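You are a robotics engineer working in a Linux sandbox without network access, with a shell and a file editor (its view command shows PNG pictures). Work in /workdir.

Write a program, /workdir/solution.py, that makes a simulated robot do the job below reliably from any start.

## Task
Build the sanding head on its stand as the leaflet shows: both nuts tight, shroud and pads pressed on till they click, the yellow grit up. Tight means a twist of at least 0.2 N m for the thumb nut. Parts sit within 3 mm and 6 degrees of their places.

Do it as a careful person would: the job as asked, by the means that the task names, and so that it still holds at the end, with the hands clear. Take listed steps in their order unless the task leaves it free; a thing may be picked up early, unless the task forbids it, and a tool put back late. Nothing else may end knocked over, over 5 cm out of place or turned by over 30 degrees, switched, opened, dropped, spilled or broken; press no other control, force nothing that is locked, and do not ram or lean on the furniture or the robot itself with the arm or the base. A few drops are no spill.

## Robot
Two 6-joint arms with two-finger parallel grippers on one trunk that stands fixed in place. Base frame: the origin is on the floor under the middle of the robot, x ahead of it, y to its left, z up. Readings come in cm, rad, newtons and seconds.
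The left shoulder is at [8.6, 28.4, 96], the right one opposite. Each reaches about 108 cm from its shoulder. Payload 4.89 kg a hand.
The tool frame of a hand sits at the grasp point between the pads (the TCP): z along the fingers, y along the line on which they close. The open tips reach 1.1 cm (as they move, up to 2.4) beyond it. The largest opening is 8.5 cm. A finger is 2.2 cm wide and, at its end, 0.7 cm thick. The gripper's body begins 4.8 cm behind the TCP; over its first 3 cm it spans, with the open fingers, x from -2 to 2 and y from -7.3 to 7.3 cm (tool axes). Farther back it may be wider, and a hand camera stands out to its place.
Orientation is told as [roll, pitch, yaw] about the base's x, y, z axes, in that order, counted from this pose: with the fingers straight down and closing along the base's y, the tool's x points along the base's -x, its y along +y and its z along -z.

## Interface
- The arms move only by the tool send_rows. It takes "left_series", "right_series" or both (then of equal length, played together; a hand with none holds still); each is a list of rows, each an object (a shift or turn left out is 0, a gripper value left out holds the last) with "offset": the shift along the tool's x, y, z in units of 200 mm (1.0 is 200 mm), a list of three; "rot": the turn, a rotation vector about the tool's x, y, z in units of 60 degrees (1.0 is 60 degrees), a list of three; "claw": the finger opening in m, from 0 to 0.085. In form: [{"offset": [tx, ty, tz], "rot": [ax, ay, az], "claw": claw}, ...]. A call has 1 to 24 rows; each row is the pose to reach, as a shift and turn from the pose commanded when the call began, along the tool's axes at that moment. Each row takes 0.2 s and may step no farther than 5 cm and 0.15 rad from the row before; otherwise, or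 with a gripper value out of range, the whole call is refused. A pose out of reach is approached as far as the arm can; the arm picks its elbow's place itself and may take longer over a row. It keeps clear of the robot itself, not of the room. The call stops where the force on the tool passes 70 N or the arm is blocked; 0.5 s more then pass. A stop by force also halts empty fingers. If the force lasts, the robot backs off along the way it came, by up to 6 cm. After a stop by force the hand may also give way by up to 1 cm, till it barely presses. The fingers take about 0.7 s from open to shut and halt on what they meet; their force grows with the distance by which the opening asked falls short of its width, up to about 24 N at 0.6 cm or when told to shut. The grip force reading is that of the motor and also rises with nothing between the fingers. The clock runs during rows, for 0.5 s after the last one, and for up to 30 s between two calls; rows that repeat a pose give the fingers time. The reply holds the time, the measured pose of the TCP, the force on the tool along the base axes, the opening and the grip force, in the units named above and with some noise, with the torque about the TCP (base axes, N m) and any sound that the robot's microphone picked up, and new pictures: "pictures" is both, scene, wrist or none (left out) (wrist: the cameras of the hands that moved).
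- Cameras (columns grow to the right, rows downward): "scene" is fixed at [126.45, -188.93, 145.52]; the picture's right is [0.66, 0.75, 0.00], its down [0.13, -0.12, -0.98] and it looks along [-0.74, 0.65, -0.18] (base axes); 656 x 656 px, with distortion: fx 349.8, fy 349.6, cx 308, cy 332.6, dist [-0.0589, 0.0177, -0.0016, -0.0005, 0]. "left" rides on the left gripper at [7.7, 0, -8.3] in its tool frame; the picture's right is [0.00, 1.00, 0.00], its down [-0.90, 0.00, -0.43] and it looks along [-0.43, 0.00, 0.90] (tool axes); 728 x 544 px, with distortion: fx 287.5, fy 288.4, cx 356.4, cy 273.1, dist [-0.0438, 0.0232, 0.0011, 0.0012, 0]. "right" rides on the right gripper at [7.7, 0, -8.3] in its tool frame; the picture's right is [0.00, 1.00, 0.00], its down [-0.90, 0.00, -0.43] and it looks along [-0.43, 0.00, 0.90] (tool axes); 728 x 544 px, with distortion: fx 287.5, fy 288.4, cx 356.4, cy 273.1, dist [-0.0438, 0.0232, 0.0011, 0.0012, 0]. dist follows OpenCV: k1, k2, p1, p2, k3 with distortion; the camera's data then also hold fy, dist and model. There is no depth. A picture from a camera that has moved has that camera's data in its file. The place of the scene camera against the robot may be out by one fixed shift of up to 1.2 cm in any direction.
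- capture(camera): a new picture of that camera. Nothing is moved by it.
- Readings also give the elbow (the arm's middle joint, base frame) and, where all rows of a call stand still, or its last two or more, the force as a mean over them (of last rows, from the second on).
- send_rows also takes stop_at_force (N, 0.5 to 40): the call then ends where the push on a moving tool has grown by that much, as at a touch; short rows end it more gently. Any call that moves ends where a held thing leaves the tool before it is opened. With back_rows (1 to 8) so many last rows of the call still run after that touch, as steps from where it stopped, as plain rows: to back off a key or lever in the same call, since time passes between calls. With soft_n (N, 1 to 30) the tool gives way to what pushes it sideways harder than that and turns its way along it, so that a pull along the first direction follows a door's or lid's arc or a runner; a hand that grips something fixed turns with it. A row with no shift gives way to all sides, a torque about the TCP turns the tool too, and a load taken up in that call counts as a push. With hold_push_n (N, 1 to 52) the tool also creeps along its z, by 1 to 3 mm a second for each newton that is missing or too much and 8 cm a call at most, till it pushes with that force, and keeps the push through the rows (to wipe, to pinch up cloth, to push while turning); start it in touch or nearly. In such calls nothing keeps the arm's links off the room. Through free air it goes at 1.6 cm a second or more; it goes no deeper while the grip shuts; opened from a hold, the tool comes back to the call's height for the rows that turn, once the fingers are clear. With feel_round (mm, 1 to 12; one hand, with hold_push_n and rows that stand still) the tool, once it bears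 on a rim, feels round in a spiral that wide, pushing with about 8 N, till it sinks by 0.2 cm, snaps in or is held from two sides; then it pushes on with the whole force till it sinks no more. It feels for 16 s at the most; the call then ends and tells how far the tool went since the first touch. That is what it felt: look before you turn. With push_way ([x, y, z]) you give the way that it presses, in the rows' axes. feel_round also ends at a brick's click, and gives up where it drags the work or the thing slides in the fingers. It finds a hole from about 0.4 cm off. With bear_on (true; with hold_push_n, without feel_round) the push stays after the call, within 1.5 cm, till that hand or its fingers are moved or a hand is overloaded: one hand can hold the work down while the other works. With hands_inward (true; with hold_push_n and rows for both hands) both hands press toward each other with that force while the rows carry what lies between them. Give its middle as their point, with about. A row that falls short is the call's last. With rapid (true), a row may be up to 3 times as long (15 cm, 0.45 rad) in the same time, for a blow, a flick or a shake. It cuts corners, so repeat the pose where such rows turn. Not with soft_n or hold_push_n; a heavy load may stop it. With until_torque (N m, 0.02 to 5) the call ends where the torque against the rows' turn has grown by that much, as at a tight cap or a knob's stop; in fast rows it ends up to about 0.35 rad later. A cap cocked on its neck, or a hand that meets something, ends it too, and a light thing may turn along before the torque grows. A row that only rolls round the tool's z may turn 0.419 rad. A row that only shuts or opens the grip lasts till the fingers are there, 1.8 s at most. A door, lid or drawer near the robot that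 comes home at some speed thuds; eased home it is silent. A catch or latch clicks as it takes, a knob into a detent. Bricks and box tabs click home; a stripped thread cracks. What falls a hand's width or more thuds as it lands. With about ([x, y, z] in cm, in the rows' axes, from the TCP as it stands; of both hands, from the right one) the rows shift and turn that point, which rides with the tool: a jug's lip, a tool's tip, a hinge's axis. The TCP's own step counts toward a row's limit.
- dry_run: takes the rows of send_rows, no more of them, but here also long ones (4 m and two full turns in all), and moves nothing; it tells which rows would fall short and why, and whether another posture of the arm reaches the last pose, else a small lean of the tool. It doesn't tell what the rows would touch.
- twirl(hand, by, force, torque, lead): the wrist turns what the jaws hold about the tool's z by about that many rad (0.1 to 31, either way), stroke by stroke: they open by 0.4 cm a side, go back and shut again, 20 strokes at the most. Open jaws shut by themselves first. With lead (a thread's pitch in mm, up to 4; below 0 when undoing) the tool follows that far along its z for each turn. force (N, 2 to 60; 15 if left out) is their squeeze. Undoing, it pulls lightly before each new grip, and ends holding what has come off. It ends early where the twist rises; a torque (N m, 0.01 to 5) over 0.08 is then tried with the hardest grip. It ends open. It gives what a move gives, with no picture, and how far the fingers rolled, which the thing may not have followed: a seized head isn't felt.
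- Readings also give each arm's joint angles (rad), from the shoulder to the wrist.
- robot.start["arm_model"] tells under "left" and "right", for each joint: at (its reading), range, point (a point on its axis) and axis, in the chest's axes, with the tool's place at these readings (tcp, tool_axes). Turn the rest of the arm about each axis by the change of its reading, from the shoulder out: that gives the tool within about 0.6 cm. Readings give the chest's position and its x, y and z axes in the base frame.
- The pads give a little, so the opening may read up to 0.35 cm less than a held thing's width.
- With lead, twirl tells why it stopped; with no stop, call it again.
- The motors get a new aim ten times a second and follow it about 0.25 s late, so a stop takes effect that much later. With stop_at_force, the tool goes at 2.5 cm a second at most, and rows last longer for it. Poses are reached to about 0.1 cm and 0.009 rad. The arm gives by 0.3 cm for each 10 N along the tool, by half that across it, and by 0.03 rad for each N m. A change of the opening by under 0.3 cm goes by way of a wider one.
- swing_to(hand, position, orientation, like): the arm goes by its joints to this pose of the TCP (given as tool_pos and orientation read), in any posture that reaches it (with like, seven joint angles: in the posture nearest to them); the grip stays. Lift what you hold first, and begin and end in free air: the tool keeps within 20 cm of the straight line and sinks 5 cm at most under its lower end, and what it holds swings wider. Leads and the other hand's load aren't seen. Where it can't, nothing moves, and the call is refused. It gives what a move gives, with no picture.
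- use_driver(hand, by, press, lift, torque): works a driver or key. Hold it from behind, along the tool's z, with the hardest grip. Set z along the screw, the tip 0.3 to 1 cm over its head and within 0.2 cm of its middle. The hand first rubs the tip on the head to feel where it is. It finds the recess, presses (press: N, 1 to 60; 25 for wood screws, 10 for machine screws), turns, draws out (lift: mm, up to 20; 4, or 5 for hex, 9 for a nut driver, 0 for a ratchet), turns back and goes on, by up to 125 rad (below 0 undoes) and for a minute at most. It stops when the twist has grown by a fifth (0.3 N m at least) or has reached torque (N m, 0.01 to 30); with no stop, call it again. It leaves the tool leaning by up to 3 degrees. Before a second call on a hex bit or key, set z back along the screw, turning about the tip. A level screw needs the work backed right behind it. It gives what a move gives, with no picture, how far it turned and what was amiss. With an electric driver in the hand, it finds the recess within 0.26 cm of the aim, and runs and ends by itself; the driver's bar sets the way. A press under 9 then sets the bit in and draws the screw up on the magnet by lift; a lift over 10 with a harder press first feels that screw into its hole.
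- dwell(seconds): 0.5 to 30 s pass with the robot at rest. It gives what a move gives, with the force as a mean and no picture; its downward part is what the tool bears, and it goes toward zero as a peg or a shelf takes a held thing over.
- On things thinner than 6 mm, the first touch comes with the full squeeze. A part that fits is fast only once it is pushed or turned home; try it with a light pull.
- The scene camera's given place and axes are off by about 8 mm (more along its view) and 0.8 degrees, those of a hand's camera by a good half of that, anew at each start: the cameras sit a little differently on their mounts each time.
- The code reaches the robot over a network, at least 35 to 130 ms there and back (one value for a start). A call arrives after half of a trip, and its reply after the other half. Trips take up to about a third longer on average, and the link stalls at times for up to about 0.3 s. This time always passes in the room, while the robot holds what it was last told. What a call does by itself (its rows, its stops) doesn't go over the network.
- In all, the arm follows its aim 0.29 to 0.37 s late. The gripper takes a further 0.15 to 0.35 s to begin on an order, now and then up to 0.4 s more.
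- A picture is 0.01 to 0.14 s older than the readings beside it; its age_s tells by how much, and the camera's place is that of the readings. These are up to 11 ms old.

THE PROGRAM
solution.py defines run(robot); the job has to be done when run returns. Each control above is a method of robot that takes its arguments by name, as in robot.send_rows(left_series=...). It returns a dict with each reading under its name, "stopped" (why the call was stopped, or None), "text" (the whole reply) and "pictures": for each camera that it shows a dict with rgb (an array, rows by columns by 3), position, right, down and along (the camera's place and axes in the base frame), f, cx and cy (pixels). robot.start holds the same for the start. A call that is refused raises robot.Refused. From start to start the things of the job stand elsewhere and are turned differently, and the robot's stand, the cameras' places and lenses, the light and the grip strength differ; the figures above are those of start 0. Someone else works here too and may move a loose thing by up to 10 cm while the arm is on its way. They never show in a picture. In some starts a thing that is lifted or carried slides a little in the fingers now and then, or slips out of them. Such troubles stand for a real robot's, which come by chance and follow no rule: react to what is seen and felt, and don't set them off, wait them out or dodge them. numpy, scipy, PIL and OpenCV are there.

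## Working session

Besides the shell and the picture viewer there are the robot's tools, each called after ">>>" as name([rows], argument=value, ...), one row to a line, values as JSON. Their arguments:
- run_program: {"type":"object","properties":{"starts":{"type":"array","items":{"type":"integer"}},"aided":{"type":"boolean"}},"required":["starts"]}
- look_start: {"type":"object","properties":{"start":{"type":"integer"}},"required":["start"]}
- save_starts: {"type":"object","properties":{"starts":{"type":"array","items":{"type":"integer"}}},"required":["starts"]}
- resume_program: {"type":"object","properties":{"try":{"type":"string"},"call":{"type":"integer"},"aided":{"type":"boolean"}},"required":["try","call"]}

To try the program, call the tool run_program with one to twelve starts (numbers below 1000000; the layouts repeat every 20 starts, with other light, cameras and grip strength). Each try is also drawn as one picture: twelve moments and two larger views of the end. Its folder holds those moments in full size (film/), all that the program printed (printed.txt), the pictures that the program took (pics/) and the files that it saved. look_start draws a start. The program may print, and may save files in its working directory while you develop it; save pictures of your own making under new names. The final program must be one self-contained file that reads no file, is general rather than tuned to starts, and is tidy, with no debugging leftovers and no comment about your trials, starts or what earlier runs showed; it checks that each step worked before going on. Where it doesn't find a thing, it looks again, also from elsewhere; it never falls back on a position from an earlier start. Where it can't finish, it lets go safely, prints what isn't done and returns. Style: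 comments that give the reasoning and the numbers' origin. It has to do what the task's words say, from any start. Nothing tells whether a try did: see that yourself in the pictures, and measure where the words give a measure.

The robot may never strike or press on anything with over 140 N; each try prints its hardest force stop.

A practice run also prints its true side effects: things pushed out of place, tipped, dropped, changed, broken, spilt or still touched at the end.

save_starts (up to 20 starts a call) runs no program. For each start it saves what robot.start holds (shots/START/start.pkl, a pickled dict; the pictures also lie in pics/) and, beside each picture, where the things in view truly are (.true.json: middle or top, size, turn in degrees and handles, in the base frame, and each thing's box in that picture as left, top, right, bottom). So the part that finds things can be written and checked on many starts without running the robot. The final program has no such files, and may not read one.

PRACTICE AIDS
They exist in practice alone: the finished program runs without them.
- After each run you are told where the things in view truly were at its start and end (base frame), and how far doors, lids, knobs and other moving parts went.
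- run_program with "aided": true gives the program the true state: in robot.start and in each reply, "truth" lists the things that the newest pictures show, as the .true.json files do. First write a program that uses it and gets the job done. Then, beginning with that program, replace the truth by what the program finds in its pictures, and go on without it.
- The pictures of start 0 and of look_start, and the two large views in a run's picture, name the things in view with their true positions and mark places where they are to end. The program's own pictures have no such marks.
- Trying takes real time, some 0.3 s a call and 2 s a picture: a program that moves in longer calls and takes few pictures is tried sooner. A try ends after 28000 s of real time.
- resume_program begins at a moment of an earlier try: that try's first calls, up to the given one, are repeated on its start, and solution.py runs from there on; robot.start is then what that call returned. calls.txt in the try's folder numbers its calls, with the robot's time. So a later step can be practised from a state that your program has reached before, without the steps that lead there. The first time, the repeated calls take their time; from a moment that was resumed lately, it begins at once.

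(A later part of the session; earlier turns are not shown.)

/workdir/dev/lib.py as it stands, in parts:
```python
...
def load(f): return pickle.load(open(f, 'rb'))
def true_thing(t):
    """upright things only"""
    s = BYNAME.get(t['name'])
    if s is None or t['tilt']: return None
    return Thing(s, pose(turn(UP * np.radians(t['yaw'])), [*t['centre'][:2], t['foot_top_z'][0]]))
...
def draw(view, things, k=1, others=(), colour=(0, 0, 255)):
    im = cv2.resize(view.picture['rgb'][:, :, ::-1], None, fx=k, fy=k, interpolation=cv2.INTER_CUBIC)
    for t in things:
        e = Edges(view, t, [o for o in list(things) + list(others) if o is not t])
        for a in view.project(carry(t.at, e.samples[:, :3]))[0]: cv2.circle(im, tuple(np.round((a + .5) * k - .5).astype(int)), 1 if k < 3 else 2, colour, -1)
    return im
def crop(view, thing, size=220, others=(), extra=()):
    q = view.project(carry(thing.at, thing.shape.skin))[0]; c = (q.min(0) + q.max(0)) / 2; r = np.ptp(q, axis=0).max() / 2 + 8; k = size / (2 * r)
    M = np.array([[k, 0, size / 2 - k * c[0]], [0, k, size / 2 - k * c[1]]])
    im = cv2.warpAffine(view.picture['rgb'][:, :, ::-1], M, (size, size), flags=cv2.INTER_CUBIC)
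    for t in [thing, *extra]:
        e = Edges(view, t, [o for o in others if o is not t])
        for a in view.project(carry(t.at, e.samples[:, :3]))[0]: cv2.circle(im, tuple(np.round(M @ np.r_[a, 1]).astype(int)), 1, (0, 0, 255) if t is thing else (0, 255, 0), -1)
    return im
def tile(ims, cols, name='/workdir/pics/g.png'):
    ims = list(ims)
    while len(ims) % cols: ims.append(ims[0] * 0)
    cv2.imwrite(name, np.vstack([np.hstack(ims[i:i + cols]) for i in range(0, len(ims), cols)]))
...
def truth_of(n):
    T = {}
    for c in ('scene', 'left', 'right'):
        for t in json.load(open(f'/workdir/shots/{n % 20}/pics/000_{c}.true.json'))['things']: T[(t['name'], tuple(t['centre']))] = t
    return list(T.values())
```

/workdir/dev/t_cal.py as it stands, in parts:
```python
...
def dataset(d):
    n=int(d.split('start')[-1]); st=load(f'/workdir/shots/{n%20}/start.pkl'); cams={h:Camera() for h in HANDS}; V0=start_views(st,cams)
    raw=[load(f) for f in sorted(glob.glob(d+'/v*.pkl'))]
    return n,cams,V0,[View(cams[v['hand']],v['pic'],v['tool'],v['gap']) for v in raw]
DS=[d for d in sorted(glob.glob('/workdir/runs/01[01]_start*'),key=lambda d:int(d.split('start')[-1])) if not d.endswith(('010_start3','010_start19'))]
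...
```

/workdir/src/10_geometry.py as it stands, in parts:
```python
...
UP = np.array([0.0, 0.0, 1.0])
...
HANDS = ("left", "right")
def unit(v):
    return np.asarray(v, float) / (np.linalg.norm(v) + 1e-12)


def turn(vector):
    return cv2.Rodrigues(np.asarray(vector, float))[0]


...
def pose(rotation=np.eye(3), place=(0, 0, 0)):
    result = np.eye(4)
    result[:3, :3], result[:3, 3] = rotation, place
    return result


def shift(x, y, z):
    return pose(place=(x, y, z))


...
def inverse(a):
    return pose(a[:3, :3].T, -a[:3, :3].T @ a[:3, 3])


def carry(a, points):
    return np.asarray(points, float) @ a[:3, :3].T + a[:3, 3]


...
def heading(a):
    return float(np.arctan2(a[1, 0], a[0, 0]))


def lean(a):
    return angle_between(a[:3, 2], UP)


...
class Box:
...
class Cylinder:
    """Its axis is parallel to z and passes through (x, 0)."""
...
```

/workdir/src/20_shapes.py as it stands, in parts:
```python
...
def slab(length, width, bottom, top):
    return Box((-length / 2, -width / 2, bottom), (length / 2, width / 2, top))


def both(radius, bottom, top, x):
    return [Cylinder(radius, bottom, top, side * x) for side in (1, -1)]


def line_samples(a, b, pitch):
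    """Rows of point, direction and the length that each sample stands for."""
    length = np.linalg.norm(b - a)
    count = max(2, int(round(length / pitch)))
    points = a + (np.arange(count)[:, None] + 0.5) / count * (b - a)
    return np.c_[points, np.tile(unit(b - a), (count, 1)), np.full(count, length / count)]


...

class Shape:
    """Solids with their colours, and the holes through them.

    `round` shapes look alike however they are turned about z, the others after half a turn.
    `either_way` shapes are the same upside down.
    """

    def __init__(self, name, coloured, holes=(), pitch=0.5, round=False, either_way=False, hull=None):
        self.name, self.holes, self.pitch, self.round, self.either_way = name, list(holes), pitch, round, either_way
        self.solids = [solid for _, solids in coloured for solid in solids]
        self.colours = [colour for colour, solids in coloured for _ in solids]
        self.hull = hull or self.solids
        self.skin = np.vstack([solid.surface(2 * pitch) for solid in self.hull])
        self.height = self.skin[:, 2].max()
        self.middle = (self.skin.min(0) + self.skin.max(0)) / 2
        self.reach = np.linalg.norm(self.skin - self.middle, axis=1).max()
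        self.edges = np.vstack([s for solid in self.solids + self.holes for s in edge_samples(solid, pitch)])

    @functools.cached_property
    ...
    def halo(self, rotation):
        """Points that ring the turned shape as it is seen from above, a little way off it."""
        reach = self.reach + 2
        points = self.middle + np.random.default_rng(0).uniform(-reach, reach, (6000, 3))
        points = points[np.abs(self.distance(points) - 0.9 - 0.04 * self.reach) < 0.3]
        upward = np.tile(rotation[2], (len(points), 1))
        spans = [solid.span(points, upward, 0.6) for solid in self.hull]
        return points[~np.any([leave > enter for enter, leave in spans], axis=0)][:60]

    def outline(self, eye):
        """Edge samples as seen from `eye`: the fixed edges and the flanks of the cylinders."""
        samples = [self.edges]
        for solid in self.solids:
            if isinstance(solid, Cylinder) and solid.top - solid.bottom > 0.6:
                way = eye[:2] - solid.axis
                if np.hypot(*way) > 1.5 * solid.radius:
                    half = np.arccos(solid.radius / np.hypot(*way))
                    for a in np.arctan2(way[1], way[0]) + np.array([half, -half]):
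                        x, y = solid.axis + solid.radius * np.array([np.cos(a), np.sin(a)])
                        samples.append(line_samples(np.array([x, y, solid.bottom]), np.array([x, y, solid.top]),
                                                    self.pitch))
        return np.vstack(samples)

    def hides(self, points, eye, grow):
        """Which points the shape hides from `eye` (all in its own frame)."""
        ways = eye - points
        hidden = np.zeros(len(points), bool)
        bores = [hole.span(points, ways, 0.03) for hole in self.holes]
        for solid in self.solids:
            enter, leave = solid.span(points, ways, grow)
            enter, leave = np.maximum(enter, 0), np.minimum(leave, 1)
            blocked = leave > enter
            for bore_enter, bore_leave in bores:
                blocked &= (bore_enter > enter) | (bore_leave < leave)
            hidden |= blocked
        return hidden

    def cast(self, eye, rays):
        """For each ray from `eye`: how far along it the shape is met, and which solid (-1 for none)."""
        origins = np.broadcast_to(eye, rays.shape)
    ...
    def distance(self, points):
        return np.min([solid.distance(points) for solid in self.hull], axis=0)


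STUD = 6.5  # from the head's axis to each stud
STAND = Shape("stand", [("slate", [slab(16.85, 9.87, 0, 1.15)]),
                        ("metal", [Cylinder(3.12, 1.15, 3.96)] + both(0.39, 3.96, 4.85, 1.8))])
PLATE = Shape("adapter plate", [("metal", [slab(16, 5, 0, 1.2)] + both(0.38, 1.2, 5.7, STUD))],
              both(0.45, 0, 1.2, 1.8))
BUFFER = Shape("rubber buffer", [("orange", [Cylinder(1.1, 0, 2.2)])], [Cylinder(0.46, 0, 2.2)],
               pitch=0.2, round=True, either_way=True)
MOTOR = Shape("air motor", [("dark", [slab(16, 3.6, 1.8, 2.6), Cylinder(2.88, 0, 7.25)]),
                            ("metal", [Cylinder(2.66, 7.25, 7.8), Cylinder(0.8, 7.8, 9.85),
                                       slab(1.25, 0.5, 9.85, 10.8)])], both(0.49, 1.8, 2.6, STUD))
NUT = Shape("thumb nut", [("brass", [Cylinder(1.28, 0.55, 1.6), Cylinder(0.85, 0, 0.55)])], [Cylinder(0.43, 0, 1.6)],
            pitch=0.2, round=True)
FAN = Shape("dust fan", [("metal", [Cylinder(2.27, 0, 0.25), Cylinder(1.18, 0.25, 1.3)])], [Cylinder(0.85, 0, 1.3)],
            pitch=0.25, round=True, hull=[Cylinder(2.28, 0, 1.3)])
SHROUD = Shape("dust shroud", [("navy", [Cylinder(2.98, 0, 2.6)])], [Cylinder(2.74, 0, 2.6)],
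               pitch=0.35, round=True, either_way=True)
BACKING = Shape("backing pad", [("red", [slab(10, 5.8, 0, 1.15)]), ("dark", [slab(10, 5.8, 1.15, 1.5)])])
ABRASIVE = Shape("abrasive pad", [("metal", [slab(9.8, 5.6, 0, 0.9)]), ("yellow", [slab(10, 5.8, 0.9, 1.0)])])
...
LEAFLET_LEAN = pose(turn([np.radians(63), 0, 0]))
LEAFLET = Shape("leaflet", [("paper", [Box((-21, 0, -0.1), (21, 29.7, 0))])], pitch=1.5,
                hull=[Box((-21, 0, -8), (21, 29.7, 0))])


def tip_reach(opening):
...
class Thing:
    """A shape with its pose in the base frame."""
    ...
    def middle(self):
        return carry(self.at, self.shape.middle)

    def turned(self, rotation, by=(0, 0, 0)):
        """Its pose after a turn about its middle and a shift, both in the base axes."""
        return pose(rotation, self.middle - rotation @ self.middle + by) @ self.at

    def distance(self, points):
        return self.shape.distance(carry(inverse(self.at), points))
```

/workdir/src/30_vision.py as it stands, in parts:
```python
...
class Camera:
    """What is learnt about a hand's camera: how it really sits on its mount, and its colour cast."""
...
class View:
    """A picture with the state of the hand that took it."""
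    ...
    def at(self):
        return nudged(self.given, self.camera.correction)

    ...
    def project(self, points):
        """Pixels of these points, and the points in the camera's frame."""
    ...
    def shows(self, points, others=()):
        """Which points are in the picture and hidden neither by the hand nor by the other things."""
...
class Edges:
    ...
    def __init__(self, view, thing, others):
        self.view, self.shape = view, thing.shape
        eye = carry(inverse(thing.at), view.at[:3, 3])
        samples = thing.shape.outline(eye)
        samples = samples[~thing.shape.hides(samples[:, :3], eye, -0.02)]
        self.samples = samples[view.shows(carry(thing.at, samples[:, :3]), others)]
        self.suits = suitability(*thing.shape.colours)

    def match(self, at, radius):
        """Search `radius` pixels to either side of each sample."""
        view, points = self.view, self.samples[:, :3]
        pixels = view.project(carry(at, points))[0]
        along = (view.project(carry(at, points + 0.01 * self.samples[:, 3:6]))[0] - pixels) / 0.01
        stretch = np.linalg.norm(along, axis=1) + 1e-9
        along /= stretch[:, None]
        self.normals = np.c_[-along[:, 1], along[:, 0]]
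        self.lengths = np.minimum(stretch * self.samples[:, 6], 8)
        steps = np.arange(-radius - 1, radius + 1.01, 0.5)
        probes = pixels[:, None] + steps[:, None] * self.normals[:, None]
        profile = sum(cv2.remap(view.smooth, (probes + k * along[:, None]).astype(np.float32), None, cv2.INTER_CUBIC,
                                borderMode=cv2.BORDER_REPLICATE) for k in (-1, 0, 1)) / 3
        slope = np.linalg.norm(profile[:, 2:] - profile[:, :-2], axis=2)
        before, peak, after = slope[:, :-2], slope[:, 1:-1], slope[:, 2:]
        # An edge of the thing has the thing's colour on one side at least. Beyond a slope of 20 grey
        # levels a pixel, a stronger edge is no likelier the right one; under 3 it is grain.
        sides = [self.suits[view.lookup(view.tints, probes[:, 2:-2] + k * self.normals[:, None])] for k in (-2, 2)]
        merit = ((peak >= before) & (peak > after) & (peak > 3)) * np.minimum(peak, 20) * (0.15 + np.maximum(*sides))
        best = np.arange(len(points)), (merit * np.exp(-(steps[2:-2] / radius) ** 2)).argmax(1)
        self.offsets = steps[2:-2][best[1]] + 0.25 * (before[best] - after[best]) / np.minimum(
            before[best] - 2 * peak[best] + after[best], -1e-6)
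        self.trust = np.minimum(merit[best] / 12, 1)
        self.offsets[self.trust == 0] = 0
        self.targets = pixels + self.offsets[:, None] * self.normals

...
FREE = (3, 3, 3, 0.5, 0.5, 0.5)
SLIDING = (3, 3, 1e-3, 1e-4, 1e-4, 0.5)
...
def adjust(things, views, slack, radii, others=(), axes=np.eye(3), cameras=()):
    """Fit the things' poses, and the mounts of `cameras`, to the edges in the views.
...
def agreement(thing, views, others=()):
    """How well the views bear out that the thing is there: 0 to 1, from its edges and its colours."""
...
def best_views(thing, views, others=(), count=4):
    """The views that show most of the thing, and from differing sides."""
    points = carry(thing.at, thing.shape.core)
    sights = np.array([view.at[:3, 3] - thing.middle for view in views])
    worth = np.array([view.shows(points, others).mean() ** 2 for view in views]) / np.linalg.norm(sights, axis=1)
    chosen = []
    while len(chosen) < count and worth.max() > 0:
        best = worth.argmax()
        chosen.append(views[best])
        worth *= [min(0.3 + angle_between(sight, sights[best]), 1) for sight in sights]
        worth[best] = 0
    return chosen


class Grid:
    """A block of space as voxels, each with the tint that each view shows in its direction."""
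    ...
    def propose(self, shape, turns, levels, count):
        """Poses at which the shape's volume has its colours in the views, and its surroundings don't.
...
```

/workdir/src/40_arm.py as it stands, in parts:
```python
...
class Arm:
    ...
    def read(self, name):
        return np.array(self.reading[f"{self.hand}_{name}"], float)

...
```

View /workdir/pics/g.png

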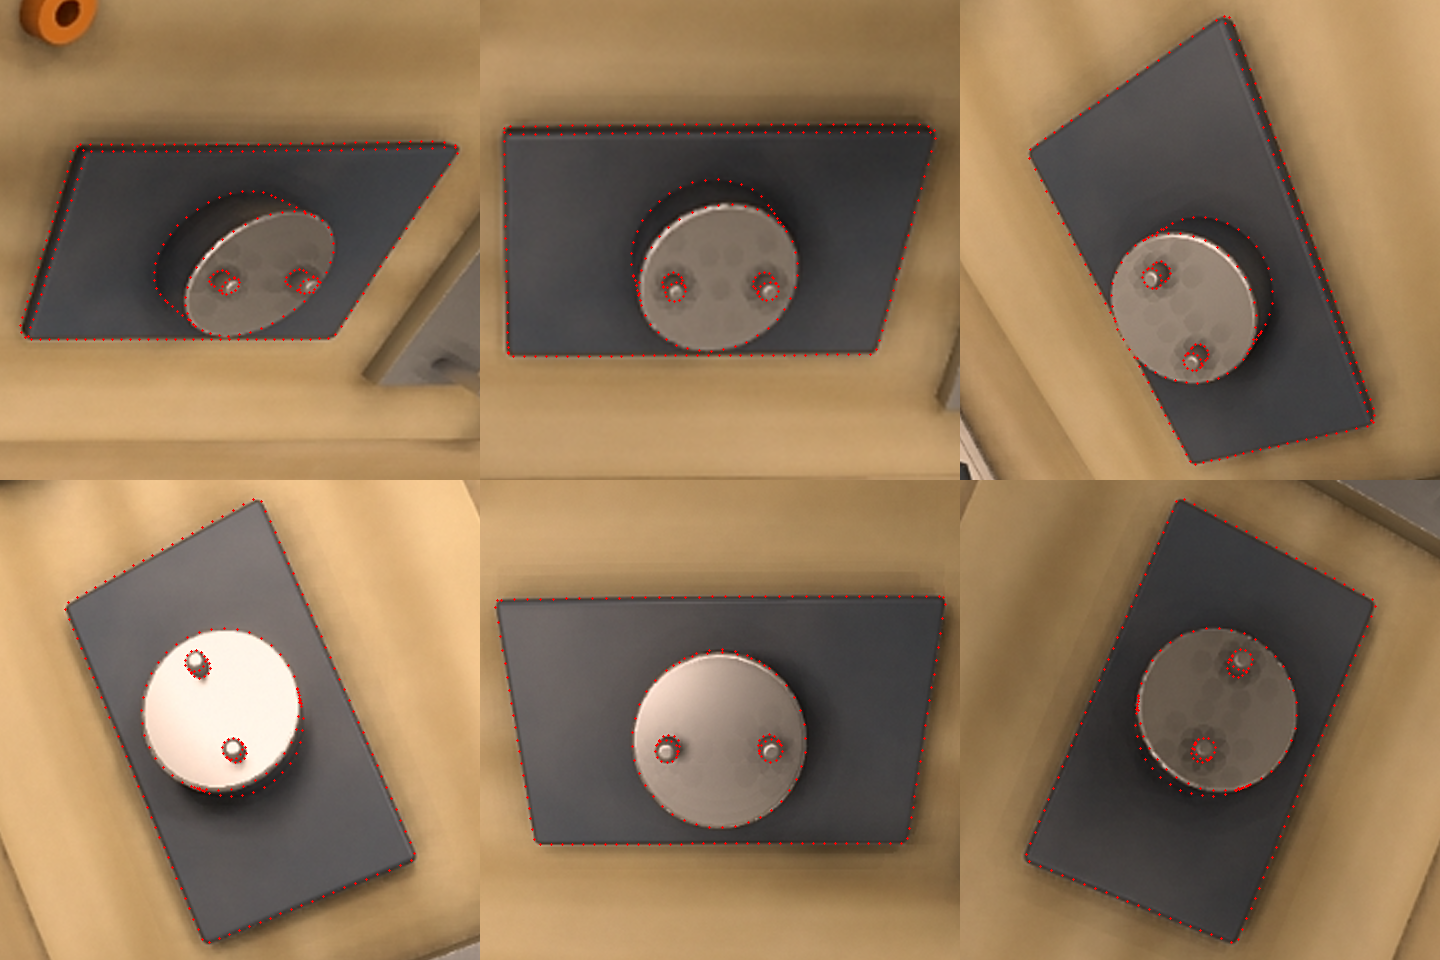

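```bash
cd /workdir; python3 - <<'EOF'
s=open('src/20_shapes.py').read()
a=s.index("def line_samples"); b=s.index("class Shape:")
s=s[:a]+'''def line_samples(a, b, pitch, faces):
    """Rows of point, direction, the normals of the two faces that meet there, and the length stood for."""
    length = np.linalg.norm(b - a)
    count = max(2, int(round(length / pitch)))
    points = a + (np.arange(count)[:, None] + 0.5) / count * (b - a)
    return np.c_[points, np.tile(np.r_[unit(b - a), np.ravel(faces), length / count], (count, 1))]


def edge_samples(solid, pitch, hollow=False):
    if isinstance(solid, Box):
        corners = np.array(list(itertools.product(*zip(solid.low, solid.high))))
        return [line_samples(a, b, pitch, np.diag(np.where(a == solid.low, -1, 1))[a == b])
                for a, b in itertools.combinations(corners, 2) if (a != b).sum() == 1]
    length = 2 * np.pi * solid.radius
    count = max(12, int(round(length / pitch)))
    angles = np.arange(count) * 2 * np.pi / count
    radial = np.c_[np.cos(angles), np.sin(angles), np.zeros(count)]
    return [np.c_[np.r_[solid.axis, z] + solid.radius * radial, np.cross(UP, radial), -radial if hollow else radial,
                  np.tile(np.r_[end, length / count], (count, 1))] for z, end in ((solid.bottom, -UP), (solid.top, UP))]


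'''+s[b:]
s=s.replace("pitch=0.5, round=False, either_way=False, hull=None):","pitch=0.5, bevel=0.0, round=False, either_way=False, hull=None):")
s=s.replace("""        self.name, self.holes, self.pitch, self.round, self.either_way = name, list(holes), pitch, round, either_way
""","""        self.name, self.holes, self.pitch, self.bevel = name, list(holes), pitch, bevel
        self.round, self.either_way = round, either_way
""")
s=s.replace("""        self.edges = np.vstack([s for solid in self.solids + self.holes for s in edge_samples(solid, pitch)])
""","""        self.edges = np.vstack([samples for solid in self.solids + self.holes
                                for samples in edge_samples(solid, pitch, solid in self.holes)])
""")
a=s.index("    def outline(self, eye):"); b=s.index("    def hides(")
s=s[:a]+'''    def outline(self, eye):
        """The edges that show from `eye`, as rows of point, direction, length and weight.

        A rounded edge shows a little inside the sharp one. Creases between two lit faces are
        blurred by their rounding and count less than contours; at a grazing face they are left out.
        """
        samples = [self.edges]
        for solid in self.solids:
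            if isinstance(solid, Cylinder) and solid.top - solid.bottom > 0.6:
                way = eye[:2] - solid.axis
                if np.hypot(*way) > 1.5 * solid.radius:
                    half = np.arccos(solid.radius / np.hypot(*way))
                    for angle in np.arctan2(way[1], way[0]) + np.array([half, -half]):
                        radial = np.array([np.cos(angle), np.sin(angle), 0])
                        foot = np.r_[solid.axis, 0] + solid.radius * radial
                        samples.append(line_samples(foot + UP * solid.bottom, foot + UP * solid.top, self.pitch,
                                                    (radial, np.zeros(3))))
        samples = np.vstack(samples)
        points, along, first, second, lengths = np.split(samples[~self.hides(samples[:, :3], eye, -0.02)],
                                                         (3, 6, 9, 12), axis=1)
        across = np.cross(along, eye - points)
        across /= np.linalg.norm(across, axis=1, keepdims=True) + 1e-9
        sight, corner = np.cross(across, along), first + second
        facing = np.minimum((first * sight).sum(1), (second * sight).sum(1))[:, None]
        across *= np.sign((across * corner).sum(1, keepdims=True))
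        points = points + self.bevel * (np.where(facing > 0.01, corner / np.sqrt(2), across) - corner)
        weights = np.where(facing > 0.01, 0.3, 1)
        return np.c_[points, along, lengths, weights][(facing[:, 0] <= 0.01) | (facing[:, 0] > 0.25)]

'''+s[b:]
s=s.replace('''STAND = Shape("stand", [("slate", [slab(16.85, 9.87, 0, 1.15)]),
                        ("metal", [Cylinder(3.12, 1.15, 3.96)] + both(0.39, 3.96, 4.85, 1.8))])''','''STAND = Shape("stand", [("slate", [slab(17, 10, 0, 1.2)]),
                        ("metal", [Cylinder(3.2, 1.2, 4)] + both(0.39, 4, 4.9, 1.8))], bevel=0.15)''')
open('src/20_shapes.py','w').write(s)
s=open('src/30_vision.py').read()
s=s.replace("""        eye = carry(inverse(thing.at), view.at[:3, 3])
        samples = thing.shape.outline(eye)
        samples = samples[~thing.shape.hides(samples[:, :3], eye, -0.02)]
""","""        samples = thing.shape.outline(carry(inverse(thing.at), view.at[:3, 3]))
""")
s=s.replace("np.minimum(stretch * self.samples[:, 6], 8)","np.minimum(stretch * self.samples[:, 6], 8) * self.samples[:, 7]")
s+='''

def rest_turns(shape):
    """The ways in which a part may lie: upright, on its side or upside down, at headings 15 degrees apart."""
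    headings = [turn(UP * angle) for angle in np.arange(24) * np.pi / 12]
    on_end = headings[:1 if shape.round else 12]
    turns = on_end + [heading @ turn([np.pi / 2, 0, 0]) for heading in headings[:12 if shape.either_way else 24]]
    return turns if shape.either_way else turns + [heading @ turn([np.pi, 0, 0]) for heading in on_end]


def settle(guess, views, others, slack=FREE):
    """Fit one thing from a rough guess, and rate the result."""
    views = best_views(guess, views, others)
    # The search begins as wide as a guess may be off, but not so wide that it meets the far side's edge.
    thing, = adjust([guess], views, slack, np.geomspace(np.clip(2 * guess.shape.reach, 4, 12), 2, 9), others)
    thing.quality = agreement(thing, views, others)
    return thing
'''
open('src/30_vision.py','w').write(s)
EOF
python3 dev/t_cal.py | cut -c1-90
cat > dev/t_parts.py <<'EOF'
__name__='x'; exec(open('/workdir/dev/t_cal.py').read())
ims=[]; sel=[int(a) for a in sys.argv[1:]]
for d in DS:
    if sel and int(d.split('start')[-1]) not in sel: continue
    n,cams,V0,V=dataset(d); at,cor=load(f'/tmp/w/cal{n}.pkl'); s=Thing(STAND,at); t0=time.time()
    for h in HANDS: cams[h].correction=cor[h]
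    V=V+V0; TR=truth_of(n)
    g=Grid(V,at,(-40,8,-2),(40,42,27),1.0)
    props=g.propose(LEAFLET,[turn(UP*a)@LEAFLET_LEAN[:3,:3] for a in np.radians(np.arange(-24,25,4))],[-1.2],3)
    fits=[settle(p,V,[s],SLIDING) for p in props]; leaf=max(fits,key=lambda t:t.quality)
    print(n,'leaflet',[round(f.quality,2) for f in fits],leaf.middle,round(np.degrees(heading(leaf.at)),1),[(t['centre'],t['yaw']) for t in TR if t['name']=='leaflet'],'%.1fs'%(time.time()-t0))
    ims.append(crop(best_views(leaf,V)[0],leaf,150))
    known=[s,leaf]; g=Grid(V,at,(-50,-25,-2),(46,28,13),.5,known); o=''; out=[]
    for shape,count in ((ABRASIVE,1),(SHROUD,1),(BUFFER,2),(NUT,2),(MOTOR,1),(PLATE,1),(BACKING,1),(FAN,1)):
        t1=time.time(); props=g.propose(shape,rest_turns(shape),(-1.2,0,1),6+6*count)
        fits=sorted([settle(p,V,known) for p in props],key=lambda t:-t.quality)
        for k in range(count+1):
            fits=[f for f in fits if all(t.distance(carry(f.at,shape.core)).min()>-.3 and t.distance(f.middle[None])>0 for t in known if t.shape is not LEAFLET)]
            if k==count: o+='(next %.2f %.0fs) '%(fits[0].quality if fits else 0,time.time()-t1); break
            if not fits: o+=shape.name+' MISSING '; continue
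            f=fits[0]; known.append(f); out.append((shape.name,f.at)); t=min([t for t in TR if t['name']==shape.name],key=lambda t:np.linalg.norm(f.middle-t['centre']))
            tl=np.degrees(lean(f.at)); tl=min(tl,180-tl) if shape.either_way else tl
            e=np.linalg.norm(f.middle-t['centre']); o+='%s %.2f e%.2f t%.0f/%d%s '%(shape.name.split()[-1][:3] if 'pad' not in shape.name else shape.name[:3],f.quality,e,tl,t['tilt'],' BAD' if e>.4 or abs(tl-t['tilt'])>8 else '')
            ims.append(crop(best_views(f,V,known[:-1])[0],f,150))
    print('   ',o,'%.0fs'%(time.time()-t0),flush=True); pickle.dump(out,open(f'/tmp/w/parts{n}.pkl','wb'))
tile(ims,11,'/workdir/pics/g%s.png'%(sel[0] if sel else ''))
EOF
export OMP_NUM_THREADS=1 OPENBLAS_NUM_THREADS=1; python3 dev/t_parts.py 0 1 2 3 4 8 9 > /tmp/w/a.txt 2>&1 & python3 dev/t_parts.py 10 14 15 16 17 18 19 > /tmp/w/b.txt 2>&1; wait; cat /tmp/w/a.txt /tmp/w/b.txt
```

```text
0 0.6s [-0.085 -0.025 -0.066] 0.04 agree 0.76 min 0.71 single 0.053 [ 0.12   0.019  0.613 
1 0.5s [-0.012  0.045 -0.036] -0.05 agree 0.75 min 0.66 single 0.086 [-0.389  0.445 -0.248
2 0.5s [-0.075 -0.01  -0.066] 0.03 agree 0.76 min 0.69 single 0.062 [ 0.182  0.399 -0.114 
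3 0.5s [ 0.013 -0.017 -0.064] 0.05 agree 0.75 min 0.65 single 0.052 [-0.046  0.027  0.223 
4 0.5s [ 0.048  0.056 -0.007] -0.01 agree 0.75 min 0.58 single 0.065 [ 0.213  0.071 -0.669
8 0.5s [ 0.001  0.102 -0.04 ] -0.01 agree 0.75 min 0.63 single 0.062 [ 0.416  0.366 -0.499
9 0.5s [ 0.01  -0.076 -0.011] 0.10 agree 0.75 min 0.64 single 0.069 [-0.185  0.283  0.197 
10 0.6s [-0.067 -0.082 -0.041] 0.05 agree 0.74 min 0.63 single 0.091 [ 0.251 -0.139 -0.773
14 0.5s [-0.112  0.109 -0.053] 0.00 agree 0.75 min 0.65 single 0.085 [-0.129  0.667 -0.53 
15 0.6s [-0.074  0.103 -0.111] -0.00 agree 0.76 min 0.67 single 0.062 [-0.071 -0.266  0.22
16 0.5s [ 0.009 -0.002 -0.047] 0.06 agree 0.78 min 0.68 single 0.068 [-0.062 -0.057  0.269
17 0.6s [ 0.058  0.077 -0.029] 0.00 agree 0.75 min 0.65 single 0.069 [ 0.198  0.514 -0.009
18 0.6s [-0.025  0.061 -0.088] -0.07 agree 0.74 min 0.66 single 0.076 [-0.247 -0.658  0.17
19 0.6s [-0.038  0.062 -0.061] -0.02 agree 0.75 min 0.59 single 0.067 [ 0.227 -0.294 -1.05
0 leaflet [np.float64(0.27), np.float64(0.37), np.float64(0.22)] [79.275 33.404 89.133] -47.4 [([80.6, 35.4, 87.3], -47.0)] 0.4s
    abr 0.81 e0.10 t0/0 (next 0.80 6s) shr 0.63 e0.14 t17/16 (next 0.02 1s) buf 0.40 e0.14 t87/0 BAD buf 0.36 e0.46 t86/0 BAD (next 0.16 1s) nut 0.39 e0.54 t98/0 BAD nut 0.29 e0.42 t80/0 BAD (next 0.20 1s) mot 0.36 e40.15 t92/0 BAD (next 0.32 6s) pla 0.82 e26.33 t98/0 BAD (next 0.70 5s) bac 0.88 e0.08 t1/0 (next 0.17 3s) fan 0.48 e39.42 t94/0 BAD (next 0.40 3s)  28s
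1 leaflet [np.float64(0.42), np.float64(0.23), np.float64(0.21)] [90.945 18.999 89.163] -46.2 [([92.4, 20.5, 87.3], -46.0)] 0.4s
    abr 0.84 e0.04 t0/0 (next 0.52 5s) shr 0.59 e0.12 t0/0 (next 0.07 1s) buf 0.40 e0.36 t88/0 BAD buf 0.37 e0.31 t90/0 BAD (next 0.08 1s) nut 0.37 e0.40 t76/0 BAD nut 0.36 e0.38 t93/0 BAD (next 0.13 1s) mot 0.30 e52.45 t91/90 BAD (next 0.15 6s) pla 0.74 e11.22 t25/0 BAD (next 0.69 5s) bac 0.64 e0.28 t6/0 (next 0.51 3s) fan 0.42 e38.89 t98/0 BAD (next 0.38 3s)  27s
2 leaflet [np.float64(0.11), np.float64(0.13), np.float64(0.18)] [76.816 16.889 89.133] -67.9 [([79.8, 20.2, 87.3], -42.0)] 0.4s
    abr 0.86 e0.12 t1/0 (next 0.74 5s) shr 0.60 e0.05 t0/0 (next 0.00 1s) buf 0.50 e0.40 t89/0 BAD buf 0.41 e0.15 t88/0 BAD (next 0.23 1s) nut 0.41 e0.55 t93/0 BAD nut 0.36 e0.31 t92/0 BAD (next 0.15 2s) mot 0.45 e37.20 t10/15 BAD (next 0.38 6s) pla 0.75 e0.16 t0/0 (next 0.64 6s) bac 0.15 e38.82 t32/0 BAD (next 0.12 3s) fan 0.43 e43.24 t175/0 BAD (next 0.40 3s)  28s
3 leaflet [np.float64(0.22), np.float64(0.13), np.float64(0.29)] [83.282 27.743 89.135] -43.2 [([85.2, 29.4, 87.3], -42.0)] 0.4s
    abr 0.82 e0.09 t1/0 (next 0.56 5s) shr 0.54 e0.22 t0/0 (next 0.07 1s) buf 0.74 e0.13 t88/90 buf 0.42 e0.29 t86/0 BAD (next 0.24 1s) nut 0.35 e0.42 t79/0 BAD nut 0.34 e0.41 t107/0 BAD (next 0.23 1s) mot 0.69 e0.08 t1/0 (next 0.23 6s) pla 0.76 e19.31 t91/0 BAD (next 0.68 6s) bac 0.82 e0.11 t1/0 (next 0.00 3s) fan 0.46 e43.62 t169/0 BAD (next 0.46 3s)  28s
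4 leaflet [np.float64(0.29), np.float64(0.28), np.float64(0.38)] [85.042 23.211 89.192] -44.2 [([86.9, 24.6, 87.3], -44.0)] 0.4s
    abr 0.84 e0.08 t1/0 (next 0.54 6s) shr 0.71 e0.17 t18/18 (next 0.02 1s) buf 0.43 e0.17 t89/0 BAD buf 0.39 e0.10 t89/0 BAD (next 0.26 1s) nut 0.42 e0.42 t101/0 BAD nut 0.30 e0.49 t82/0 BAD (next 0.08 2s) mot 0.72 e0.13 t0/0 (next 0.31 7s) pla 0.76 e43.36 t99/14 BAD (next 0.75 6s) bac 0.87 e0.12 t9/9 (next 0.00 3s) fan 0.41 e23.90 t173/0 BAD (next 0.38 3s)  31s
8 leaflet [np.float64(0.13), np.float64(0.11), np.float64(0.24)] [77.203 21.091 89.159] -59.3 [([77.0, 22.3, 87.3], -50.0)] 0.7s
    abr 0.81 e0.13 t0/0 (next 0.64 6s) shr 0.71 e0.21 t16/15 (next 0.08 1s) buf 0.39 e0.20 t89/0 BAD buf 0.35 e0.29 t90/0 BAD (next 0.15 1s) nut 0.28 e0.46 t91/24 BAD nut 0.21 e0.45 t88/0 BAD (next 0.11 2s) mot 0.68 e0.09 t1/0 (next 0.11 7s) pla 0.75 e37.34 t19/0 BAD (next 0.59 6s) bac 0.76 e0.20 t3/0 (next 0.00 3s) fan 0.53 e0.38 t174/0 BAD (next 0.43 3s)  31s
9 leaflet [np.float64(0.38), np.float64(0.17), np.float64(0.16)] [89.373 23.805 89.188] -50.9 [([91.4, 24.8, 87.3], -51.0)] 0.4s
    abr 0.80 e0.13 t1/0 (next 0.75 5s) shr 0.57 e0.09 t14/14 (next 0.02 1s) buf 0.57 e0.17 t89/90 buf 0.35 e0.11 t85/0 BAD (next 0.24 1s) nut 0.36 e0.44 t72/0 BAD nut 0.28 e0.46 t81/0 BAD (next 0.15 1s) mot 0.67 e0.09 t0/0 (next 0.30 6s) pla 0.79 e18.46 t2/0 BAD (next 0.68 5s) bac 0.81 e0.22 t4/0 (next 0.00 3s) fan 0.64 e0.08 t2/0 (next 0.42 3s)  28s
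10 leaflet [np.float64(0.15), np.float64(0.11), np.float64(0.16)] [92.988 35.389 89.157] -40.4 [([79.4, 37.9, 87.3], -40.0)] 0.4s
    abr 0.84 e0.16 t0/0 (next 0.52 6s) shr 0.46 e0.15 t0/0 (next 0.00 1s) buf 0.37 e0.20 t89/0 BAD buf 0.31 e0.24 t87/0 BAD (next 0.14 1s) nut 0.42 e0.66 t100/0 BAD nut 0.41 e0.54 t102/0 BAD (next 0.09 2s) mot 0.05 e20.68 t8/90 BAD (next 0.03 6s) pla 0.34 e18.39 t21/0 BAD (next 0.29 6s) bac 0.52 e0.13 t17/0 BAD (next 0.25 3s) fan 0.59 e0.23 t2/0 (next 0.29 3s)  31s
14 leaflet [np.float64(0.31), np.float64(0.25), np.float64(0.2)] [81.288 19.904 89.146] -57.1 [([82.6, 22.2, 87.3], -55.0)] 0.4s
    abr 0.82 e0.18 t1/0 (next 0.58 5s) shr 0.26 e1.88 t5/0 BAD (next 0.01 1s) buf 0.43 e0.11 t87/0 BAD buf 0.41 e0.44 t89/0 BAD (next 0.08 1s) nut 0.32 e0.47 t95/0 BAD nut 0.28 e0.54 t76/0 BAD (next 0.09 1s) mot 0.71 e0.17 t1/0 (next 0.26 6s) pla 0.80 e28.22 t110/0 BAD (next 0.77 5s) bac 0.84 e0.09 t17/17 (next 0.09 3s) fan 0.42 e33.60 t163/0 BAD (next 0.41 3s)  27s
15 leaflet [np.float64(0.17), np.float64(0.18), np.float64(0.18)] [81.856 24.517 89.088] -49.3 [([82.3, 27.2, 87.3], -39.0)] 0.4s
    abr 0.85 e0.12 t1/0 (next 0.60 5s) shr 0.71 e0.12 t15/14 (next 0.00 1s) buf 0.45 e0.36 t88/0 BAD buf 0.42 e0.16 t89/0 BAD (next 0.22 1s) nut 0.50 e0.46 t87/0 BAD nut 0.26 e0.33 t98/0 BAD (next 0.07 2s) mot 0.34 e28.34 t97/0 BAD (next 0.13 6s) pla 0.71 e0.19 t0/0 (next 0.47 6s) bac 0.86 e0.11 t1/0 (next 0.19 3s) fan 0.46 e0.22 t177/26 BAD (next 0.45 3s)  28s
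16 leaflet [np.float64(0.31), np.float64(0.07), np.float64(0.35)] [90.667 23.336 89.151] -41.3 [([92.8, 24.7, 87.3], -40.0)] 0.4s
    abr 0.81 e0.14 t0/0 (next 0.62 5s) shr 0.59 e0.18 t0/0 (next 0.00 1s) buf 0.39 e0.13 t87/0 BAD buf 0.36 e0.15 t90/0 BAD (next 0.13 1s) nut 0.52 e0.46 t115/0 BAD nut 0.30 e0.21 t86/56 BAD (next 0.08 2s) mot 0.16 e27.35 t93/14 BAD (next 0.11 6s) pla 0.81 e46.07 t91/0 BAD (next 0.70 5s) bac 0.87 e0.17 t0/0 (next 0.14 3s) fan 0.44 e44.49 t100/0 BAD (next 0.38 3s)  29s
17 leaflet [np.float64(0.11), np.float64(0.14), np.float64(0.21)] [82.159 17.613 89.17 ] -51.2 [([83.4, 20.2, 87.3], -44.0)] 0.4s
    abr 0.77 e0.09 t1/0 (next 0.74 5s) shr 0.69 e0.21 t16/15 (next 0.06 1s) buf 0.75 e0.13 t0/0 buf 0.35 e0.17 t88/0 BAD (next 0.08 1s) nut 0.37 e0.43 t87/0 BAD nut 0.28 e0.46 t95/0 BAD (next 0.12 2s) mot 0.20 e27.86 t96/90 BAD (next 0.13 6s) pla 0.68 e24.84 t14/0 BAD (next 0.64 5s) bac 0.83 e0.14 t1/0 (next 0.19 3s) fan 0.47 e1.00 t173/0 BAD (next 0.38 4s)  31s
18 leaflet [np.float64(0.29), np.float64(0.45), np.float64(0.18)] [93.749 21.372 89.111] -47.6 [([95.4, 23.1, 87.3], -47.0)] 0.4s
Traceback (most recent call last):
  File "/workdir/dev/t_parts.py", line 24, in <module>
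    ims.append(crop(best_views(f,V,known[:-1])[0],f,150))
                    ~~~~~~~~~~~~~~~~~~~~~~~~~~^^^
IndexError: list index out of range
```

```bash
cd /workdir; cat > dev/t4.py <<'EOF'
__name__='x'; exec(open('/workdir/dev/t_cal.py').read())
ims=[]
for d in DS:
    if int(d.split('start')[-1]) not in (2,8): continue
    n,cams,V0,V=dataset(d); at,cor=load(f'/tmp/w/cal{n}.pkl'); s=Thing(STAND,at)
    for h in HANDS: cams[h].correction=cor[h]
    t=[t for t in truth_of(n) if t['name']=='leaflet'][0]; print(t)
    L=Thing(LEAFLET,pose(turn(UP*np.radians(t['yaw'])),[*t['centre'][:2],74])@shift(0,-9.65,0)@LEAFLET_LEAN)
    ims+=[draw(v,[L]) for v in (V0[0],V[1])]
tile(ims,2)
EOF
python3 dev/t4.py
```

```text
{'name': 'leaflet', 'centre': [79.8, 20.2, 87.3], 'size': [42.0, 19.3, 26.5], 'yaw': -42.0, 'tilt': 0, 'foot_top_z': [74.0, 100.5], 'box': [526, 214, 753, 570]}
{'name': 'leaflet', 'centre': [77.0, 22.3, 87.3], 'size': [42.0, 19.3, 26.5], 'yaw': -50.0, 'tilt': 0, 'foot_top_z': [74.0, 100.5], 'box': [598, 249, 738, 449]}
```

View /workdir/pics/g.png

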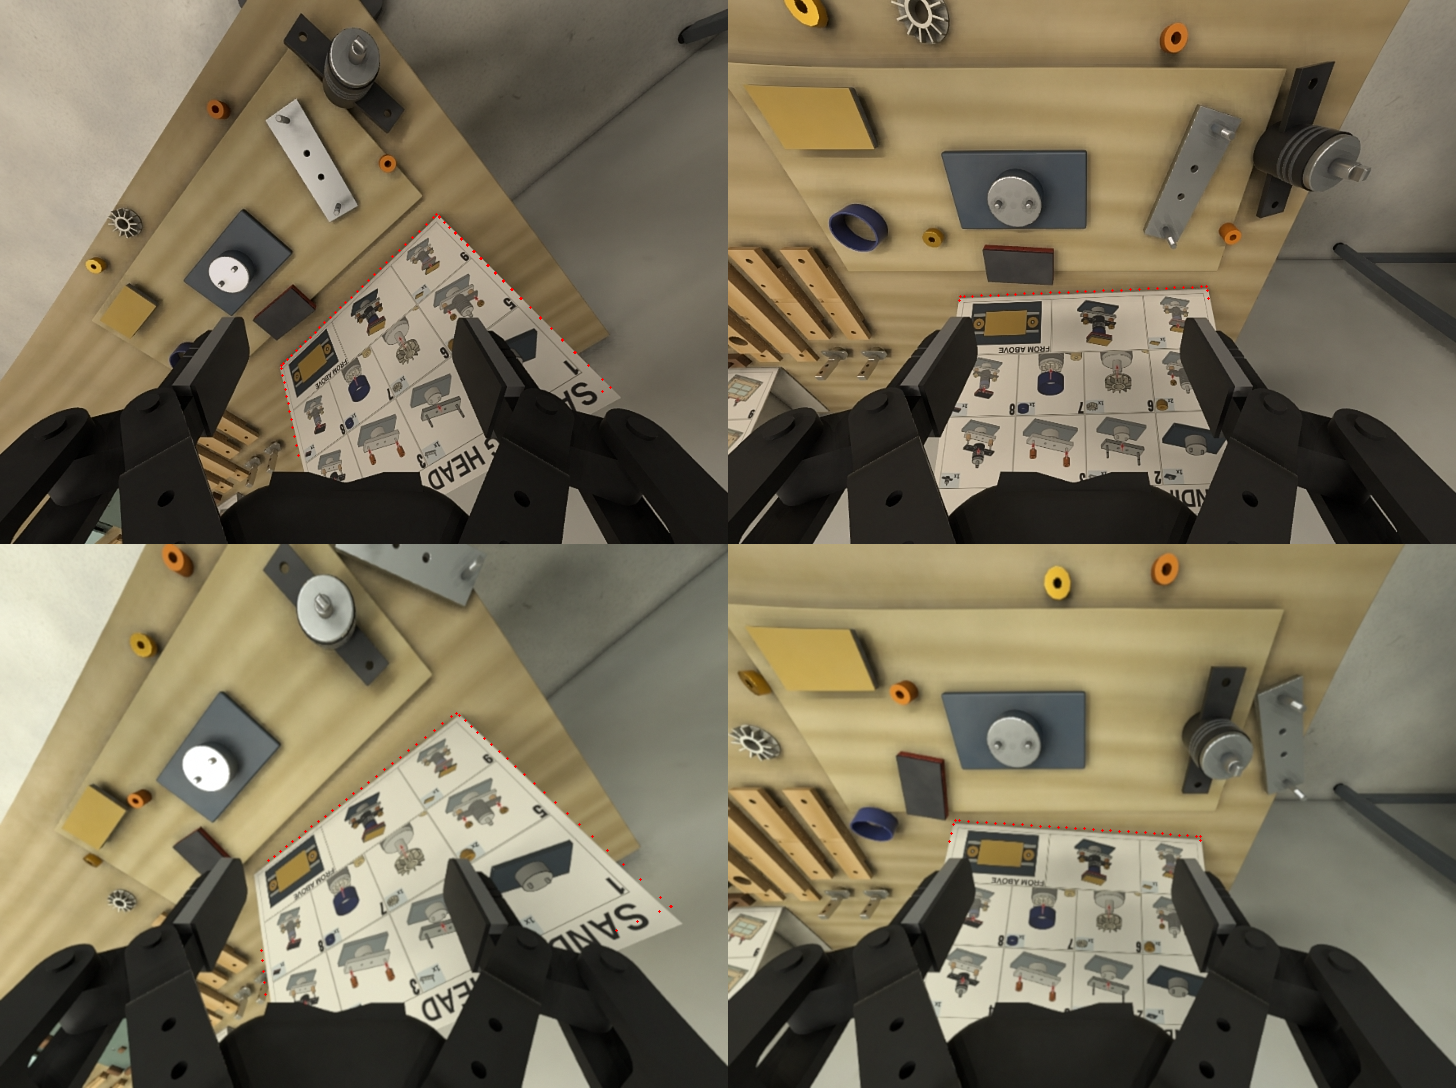

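```bash
cd /workdir; python3 - <<'EOF'
s=open('src/30_vision.py').read()
a=s.index("        chosen = []\n        for score, rotation, middle in sorted(found"); b=s.index("def rest_turns")
s=s[:a]+'''        places, chosen = [], []
        for score, rotation, middle in sorted(found, key=lambda item: -item[0]):
            near = [np.linalg.norm(place - middle) < 1.5 + 0.6 * shape.reach for place in places]
            if score < 0.15 or (not any(near) and len(places) == count):
                continue
            if not any(near):
                places.append(middle)
            # At each place, the best two headings for each way up are worth a fit.
            group = (near.index(True) if any(near) else len(near), round(rotation[2, 2]))
            rivals = [turned for other, turned, _ in chosen if other == group]
            if len(rivals) < 2 and all(np.trace(turned.T @ rotation) < 2.8 for turned in rivals):
                chosen.append((group, rotation, middle))
        return [Thing(shape, self.frame @ pose(rotation, middle - rotation @ shape.middle))
                for _, rotation, middle in chosen]


'''+s[b:]
s=s.replace("""    thing.quality = agreement(thing, views, others)
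    return thing
""","""    shown = max((view.shows(carry(thing.at, thing.shape.core), others).mean() for view in views), default=0)
    thing.quality = agreement(thing, views, others) * min(1.4 * shown, 1)
    return thing
""")
open('src/30_vision.py','w').write(s)
s=open('src/20_shapes.py').read()
s=s.replace("""                hull=[Box((-21, 0, -8), (21, 29.7, 0))])
""","""                hull=[Box((-21, 0, -8), (21, 29.7, 0))])
LEAFLET_FOOT = Shape("leaflet", [("paper", [Box((-21, 0, -0.1), (21, 5, 0))])], pitch=1.0)  # the part seen against wood
""")
s=s.replace("""        reach = self.reach + 2
        points = self.middle + np.random.default_rng(0).uniform(-reach, reach, (6000, 3))
""","""        points = np.random.default_rng(0).uniform(self.skin.min(0) - 2, self.skin.max(0) + 2, (3000, 3))
""")
open('src/20_shapes.py','w').write(s)
s=open('dev/t_parts.py').read()
s=s.replace("g=Grid(V,at,(-40,8,-2),(40,42,27),1.0)","g=Grid(V,at,(-48,5,-2),(48,40,6),.7)").replace("g.propose(LEAFLET,","g.propose(LEAFLET_FOOT,")
s=s.replace("fits=[settle(p,V,[s],SLIDING) for p in props]; leaf=max(fits,key=lambda t:t.quality)","fits=[settle(p,V,[s],SLIDING) for p in props]; leaf=Thing(LEAFLET,max(fits,key=lambda t:t.quality).at)")
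s=s.replace("""print(n,'leaflet',[round(f.quality,2) for f in fits],leaf.middle,round(np.degrees(heading(leaf.at)),1),[(t['centre'],t['yaw']) for t in TR if t['name']=='leaflet'],'%.1fs'%(time.time()-t0))""",
"""print(n,'leaf %.2f'%max(f.quality for f in fits),*[np.r_[carry(leaf.at@inverse(LEAFLET_LEAN),[0,9.65,0])[:2]-t['centre'][:2],np.degrees(heading(leaf.at))-t['yaw']].round(1) for t in TR if t['name']=='leaflet'],end=' ')""")
s=s.replace("6+6*count","2+count").replace("for t in known if t.shape is not LEAFLET)","for t in known) and -1.8<carry(f.at,shape.skin)[:,2].min()-at[2,3]<2")
s=s.replace("o+='(next %.2f %.0fs) '%(fits[0].quality if fits else 0,time.time()-t1)","o+='(%.0f) '%(100*fits[0].quality if fits else 0)")
s=s.replace("""o+='%s %.2f e%.2f t%.0f/%d%s '%(shape.name.split()[-1][:3] if 'pad' not in shape.name else shape.name[:3],f.quality,e,tl,t['tilt'],' BAD' if e>.4 or abs(tl-t['tilt'])>8 else '')""",
"""o+='%s%.0f%s '%(shape.name.split()[-1][:3] if 'pad' not in shape.name else shape.name[:3],100*f.quality,' BAD e%.1f t%.0f/%d'%(e,tl,t['tilt']) if e>.3 or abs(tl-t['tilt'])>6 else '')""")
s=s.replace("best_views(f,V,known[:-1])[0]","(best_views(f,V,known[:-1])+V)[0]")
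open('dev/t_parts.py','w').write(s)
EOF
cat > dev/par.sh <<'EOF'
export OMP_NUM_THREADS=1 OPENBLAS_NUM_THREADS=1; python3 $1 0 1 2 3 4 8 9 > /tmp/w/a.txt 2>&1 & python3 $1 10 14 15 16 17 18 19 > /tmp/w/b.txt 2>&1; wait; cat /tmp/w/a.txt /tmp/w/b.txt
EOF
bash dev/par.sh dev/t_parts.py
```

```text
0 leaf 0.28 [-2.4  4.  -0.4]     abr81 (0) shr63 (0) buf82 buf81 (11) nut61 nut29 BAD e0.4 t80/0 (18) mot4 BAD e27.7 t92/0 (0) pla70 (0) bac88 (17) fan53 (23)  39s
1 leaf 0.28 [-2.8  4.  -0.2]     abr84 (3) shr56 (0) buf84 buf83 (3) nut55 nut54 (14) air motor MISSING (0) pla33 BAD e8.2 t164/0 (0) bac84 (33) fan35 BAD e0.5 t162/0 (0)  40s
2 leaf 0.20 [-2.   3.7 -1.5]     abr85 (0) shr60 (5) buf82 buf80 (9) nut73 nut66 (24) mot4 BAD e17.2 t90/15 (0) pla75 (24) bac83 (17) dust fan MISSING (0)  40s
3 leaf 0.21 [-3.4  3.8  0.7]     abr82 (0) shr54 (0) buf73 buf67 (0) nut73 nut65 (17) mot6 BAD e28.8 t90/0 (1) pla66 (4) bac82 (20) fan46 BAD e0.4 t173/0 (3)  39s
4 leaf 0.27 [-2.4  3.9 -0. ]     abr84 (0) shr51 (0) buf87 buf81 (19) nut63 nut61 (33) mot3 BAD e22.6 t96/0 (0) pla55 (4) bac87 (17) fan65 (0)  39s
8 leaf 0.22 [-2.5  4.1 -0.1]     abr81 (0) shr71 (0) buf84 buf80 (0) nut52 nut45 (20) mot3 BAD e21.0 t94/0 (0) pla3 BAD e28.3 t79/0 (0) bac72 (15) fan53 BAD e0.4 t174/0 (49)  42s
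9 leaf 0.22 [-1.6  4.2 -3.1]     abr80 (0) shr57 (0) buf78 buf49 BAD e0.4 t78/90 (24) nut59 nut50 (17) mot67 (2) pla68 (22) bac81 (0) fan64 (26)  41s
10 leaf 0.25 [-2.4  3.2 -0.6]     abr84 (5) shr46 (0) buf71 BAD e0.3 t0/0 buf63 (21) nut68 nut67 (25) mot1 BAD e19.9 t96/90 (0) pla65 (6) bac53 BAD e0.2 t18/0 (25) fan59 (20)  40s
14 leaf 0.25 [-1.4  4.5 -3. ]     abr82 (4) shr54 (0) buf82 buf82 (0) nut58 nut39 (12) mot7 BAD e25.8 t76/0 (6) pla70 (7) bac83 (18) dust fan MISSING (0)  40s
15 leaf 0.22 [-3.8  4.5  0.2]     abr85 (6) shr54 (0) buf85 buf81 (14) nut76 nut56 (25) mot4 BAD e25.8 t23/0 (2) pla71 (0) bac82 (25) fan46 BAD e0.2 t177/26 (0)  40s
16 leaf 0.28 [-2.7  3.6 -0.2]     abr81 (7) shr59 (0) buf84 buf71 (12) nut76 nut30 BAD e0.2 t85/56 (0) mot5 BAD e24.7 t91/14 (0) pla70 (7) bac86 (15) dust fan MISSING (0)  39s
17 leaf 0.25 [-2.   3.6 -0.1]     abr77 (0) shr69 (0) buf75 buf72 (13) nut62 nut58 (15) mot0 BAD e24.1 t93/90 (0) pla64 (6) bac83 (24) fan47 BAD e1.0 t173/0 (36)  37s
18 leaf 0.28 [-2.3  4.2 -0.7]     abr88 (0) shr49 (0) buf81 buf79 (8) nut63 nut51 (15) mot2 BAD e23.8 t97/90 (0) pla69 (4) bac84 (0) fan51 (0)  38s
19 leaf 0.25     abr87 (41) shr57 (0) buf83 buf77 (7) nut70 nut62 (15) mot7 BAD e57.8 t91/0 (4) pla78 (33) bac75 (22) fan26 BAD e39.1 t97/0 (0)  40s
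```

```bash
cd /workdir; cat > dev/t5.py <<'EOF'
exec(open('/workdir/dev/lib.py').read())
cam=Camera(); cam.correction=np.array([-0.594,-0.075,0.373,-0.006,0.008,0.005]); ims=[]
for nm,sh in (('fan',FAN),('nut',NUT)):
  V=[]
  for i in range(3):
    v=load(f'runs/003_start6/{nm}{i}.pkl'); V.append(View(cam,v['pic'],pose(v['pose'][1],v['pose'][0]),v['gap']))
  t=min([true_thing(t) for t in v['truth'] if t['name']==sh.name],key=lambda t:np.linalg.norm(V[1].project(t.middle[None])[0]-[356,273])); t,=adjust([t],V,SLIDING,FINE)
  ims+=[crop(v,t,330) for v in V]
tile(ims,3)
EOF
python3 dev/t5.py
```

```text
(no output)
```

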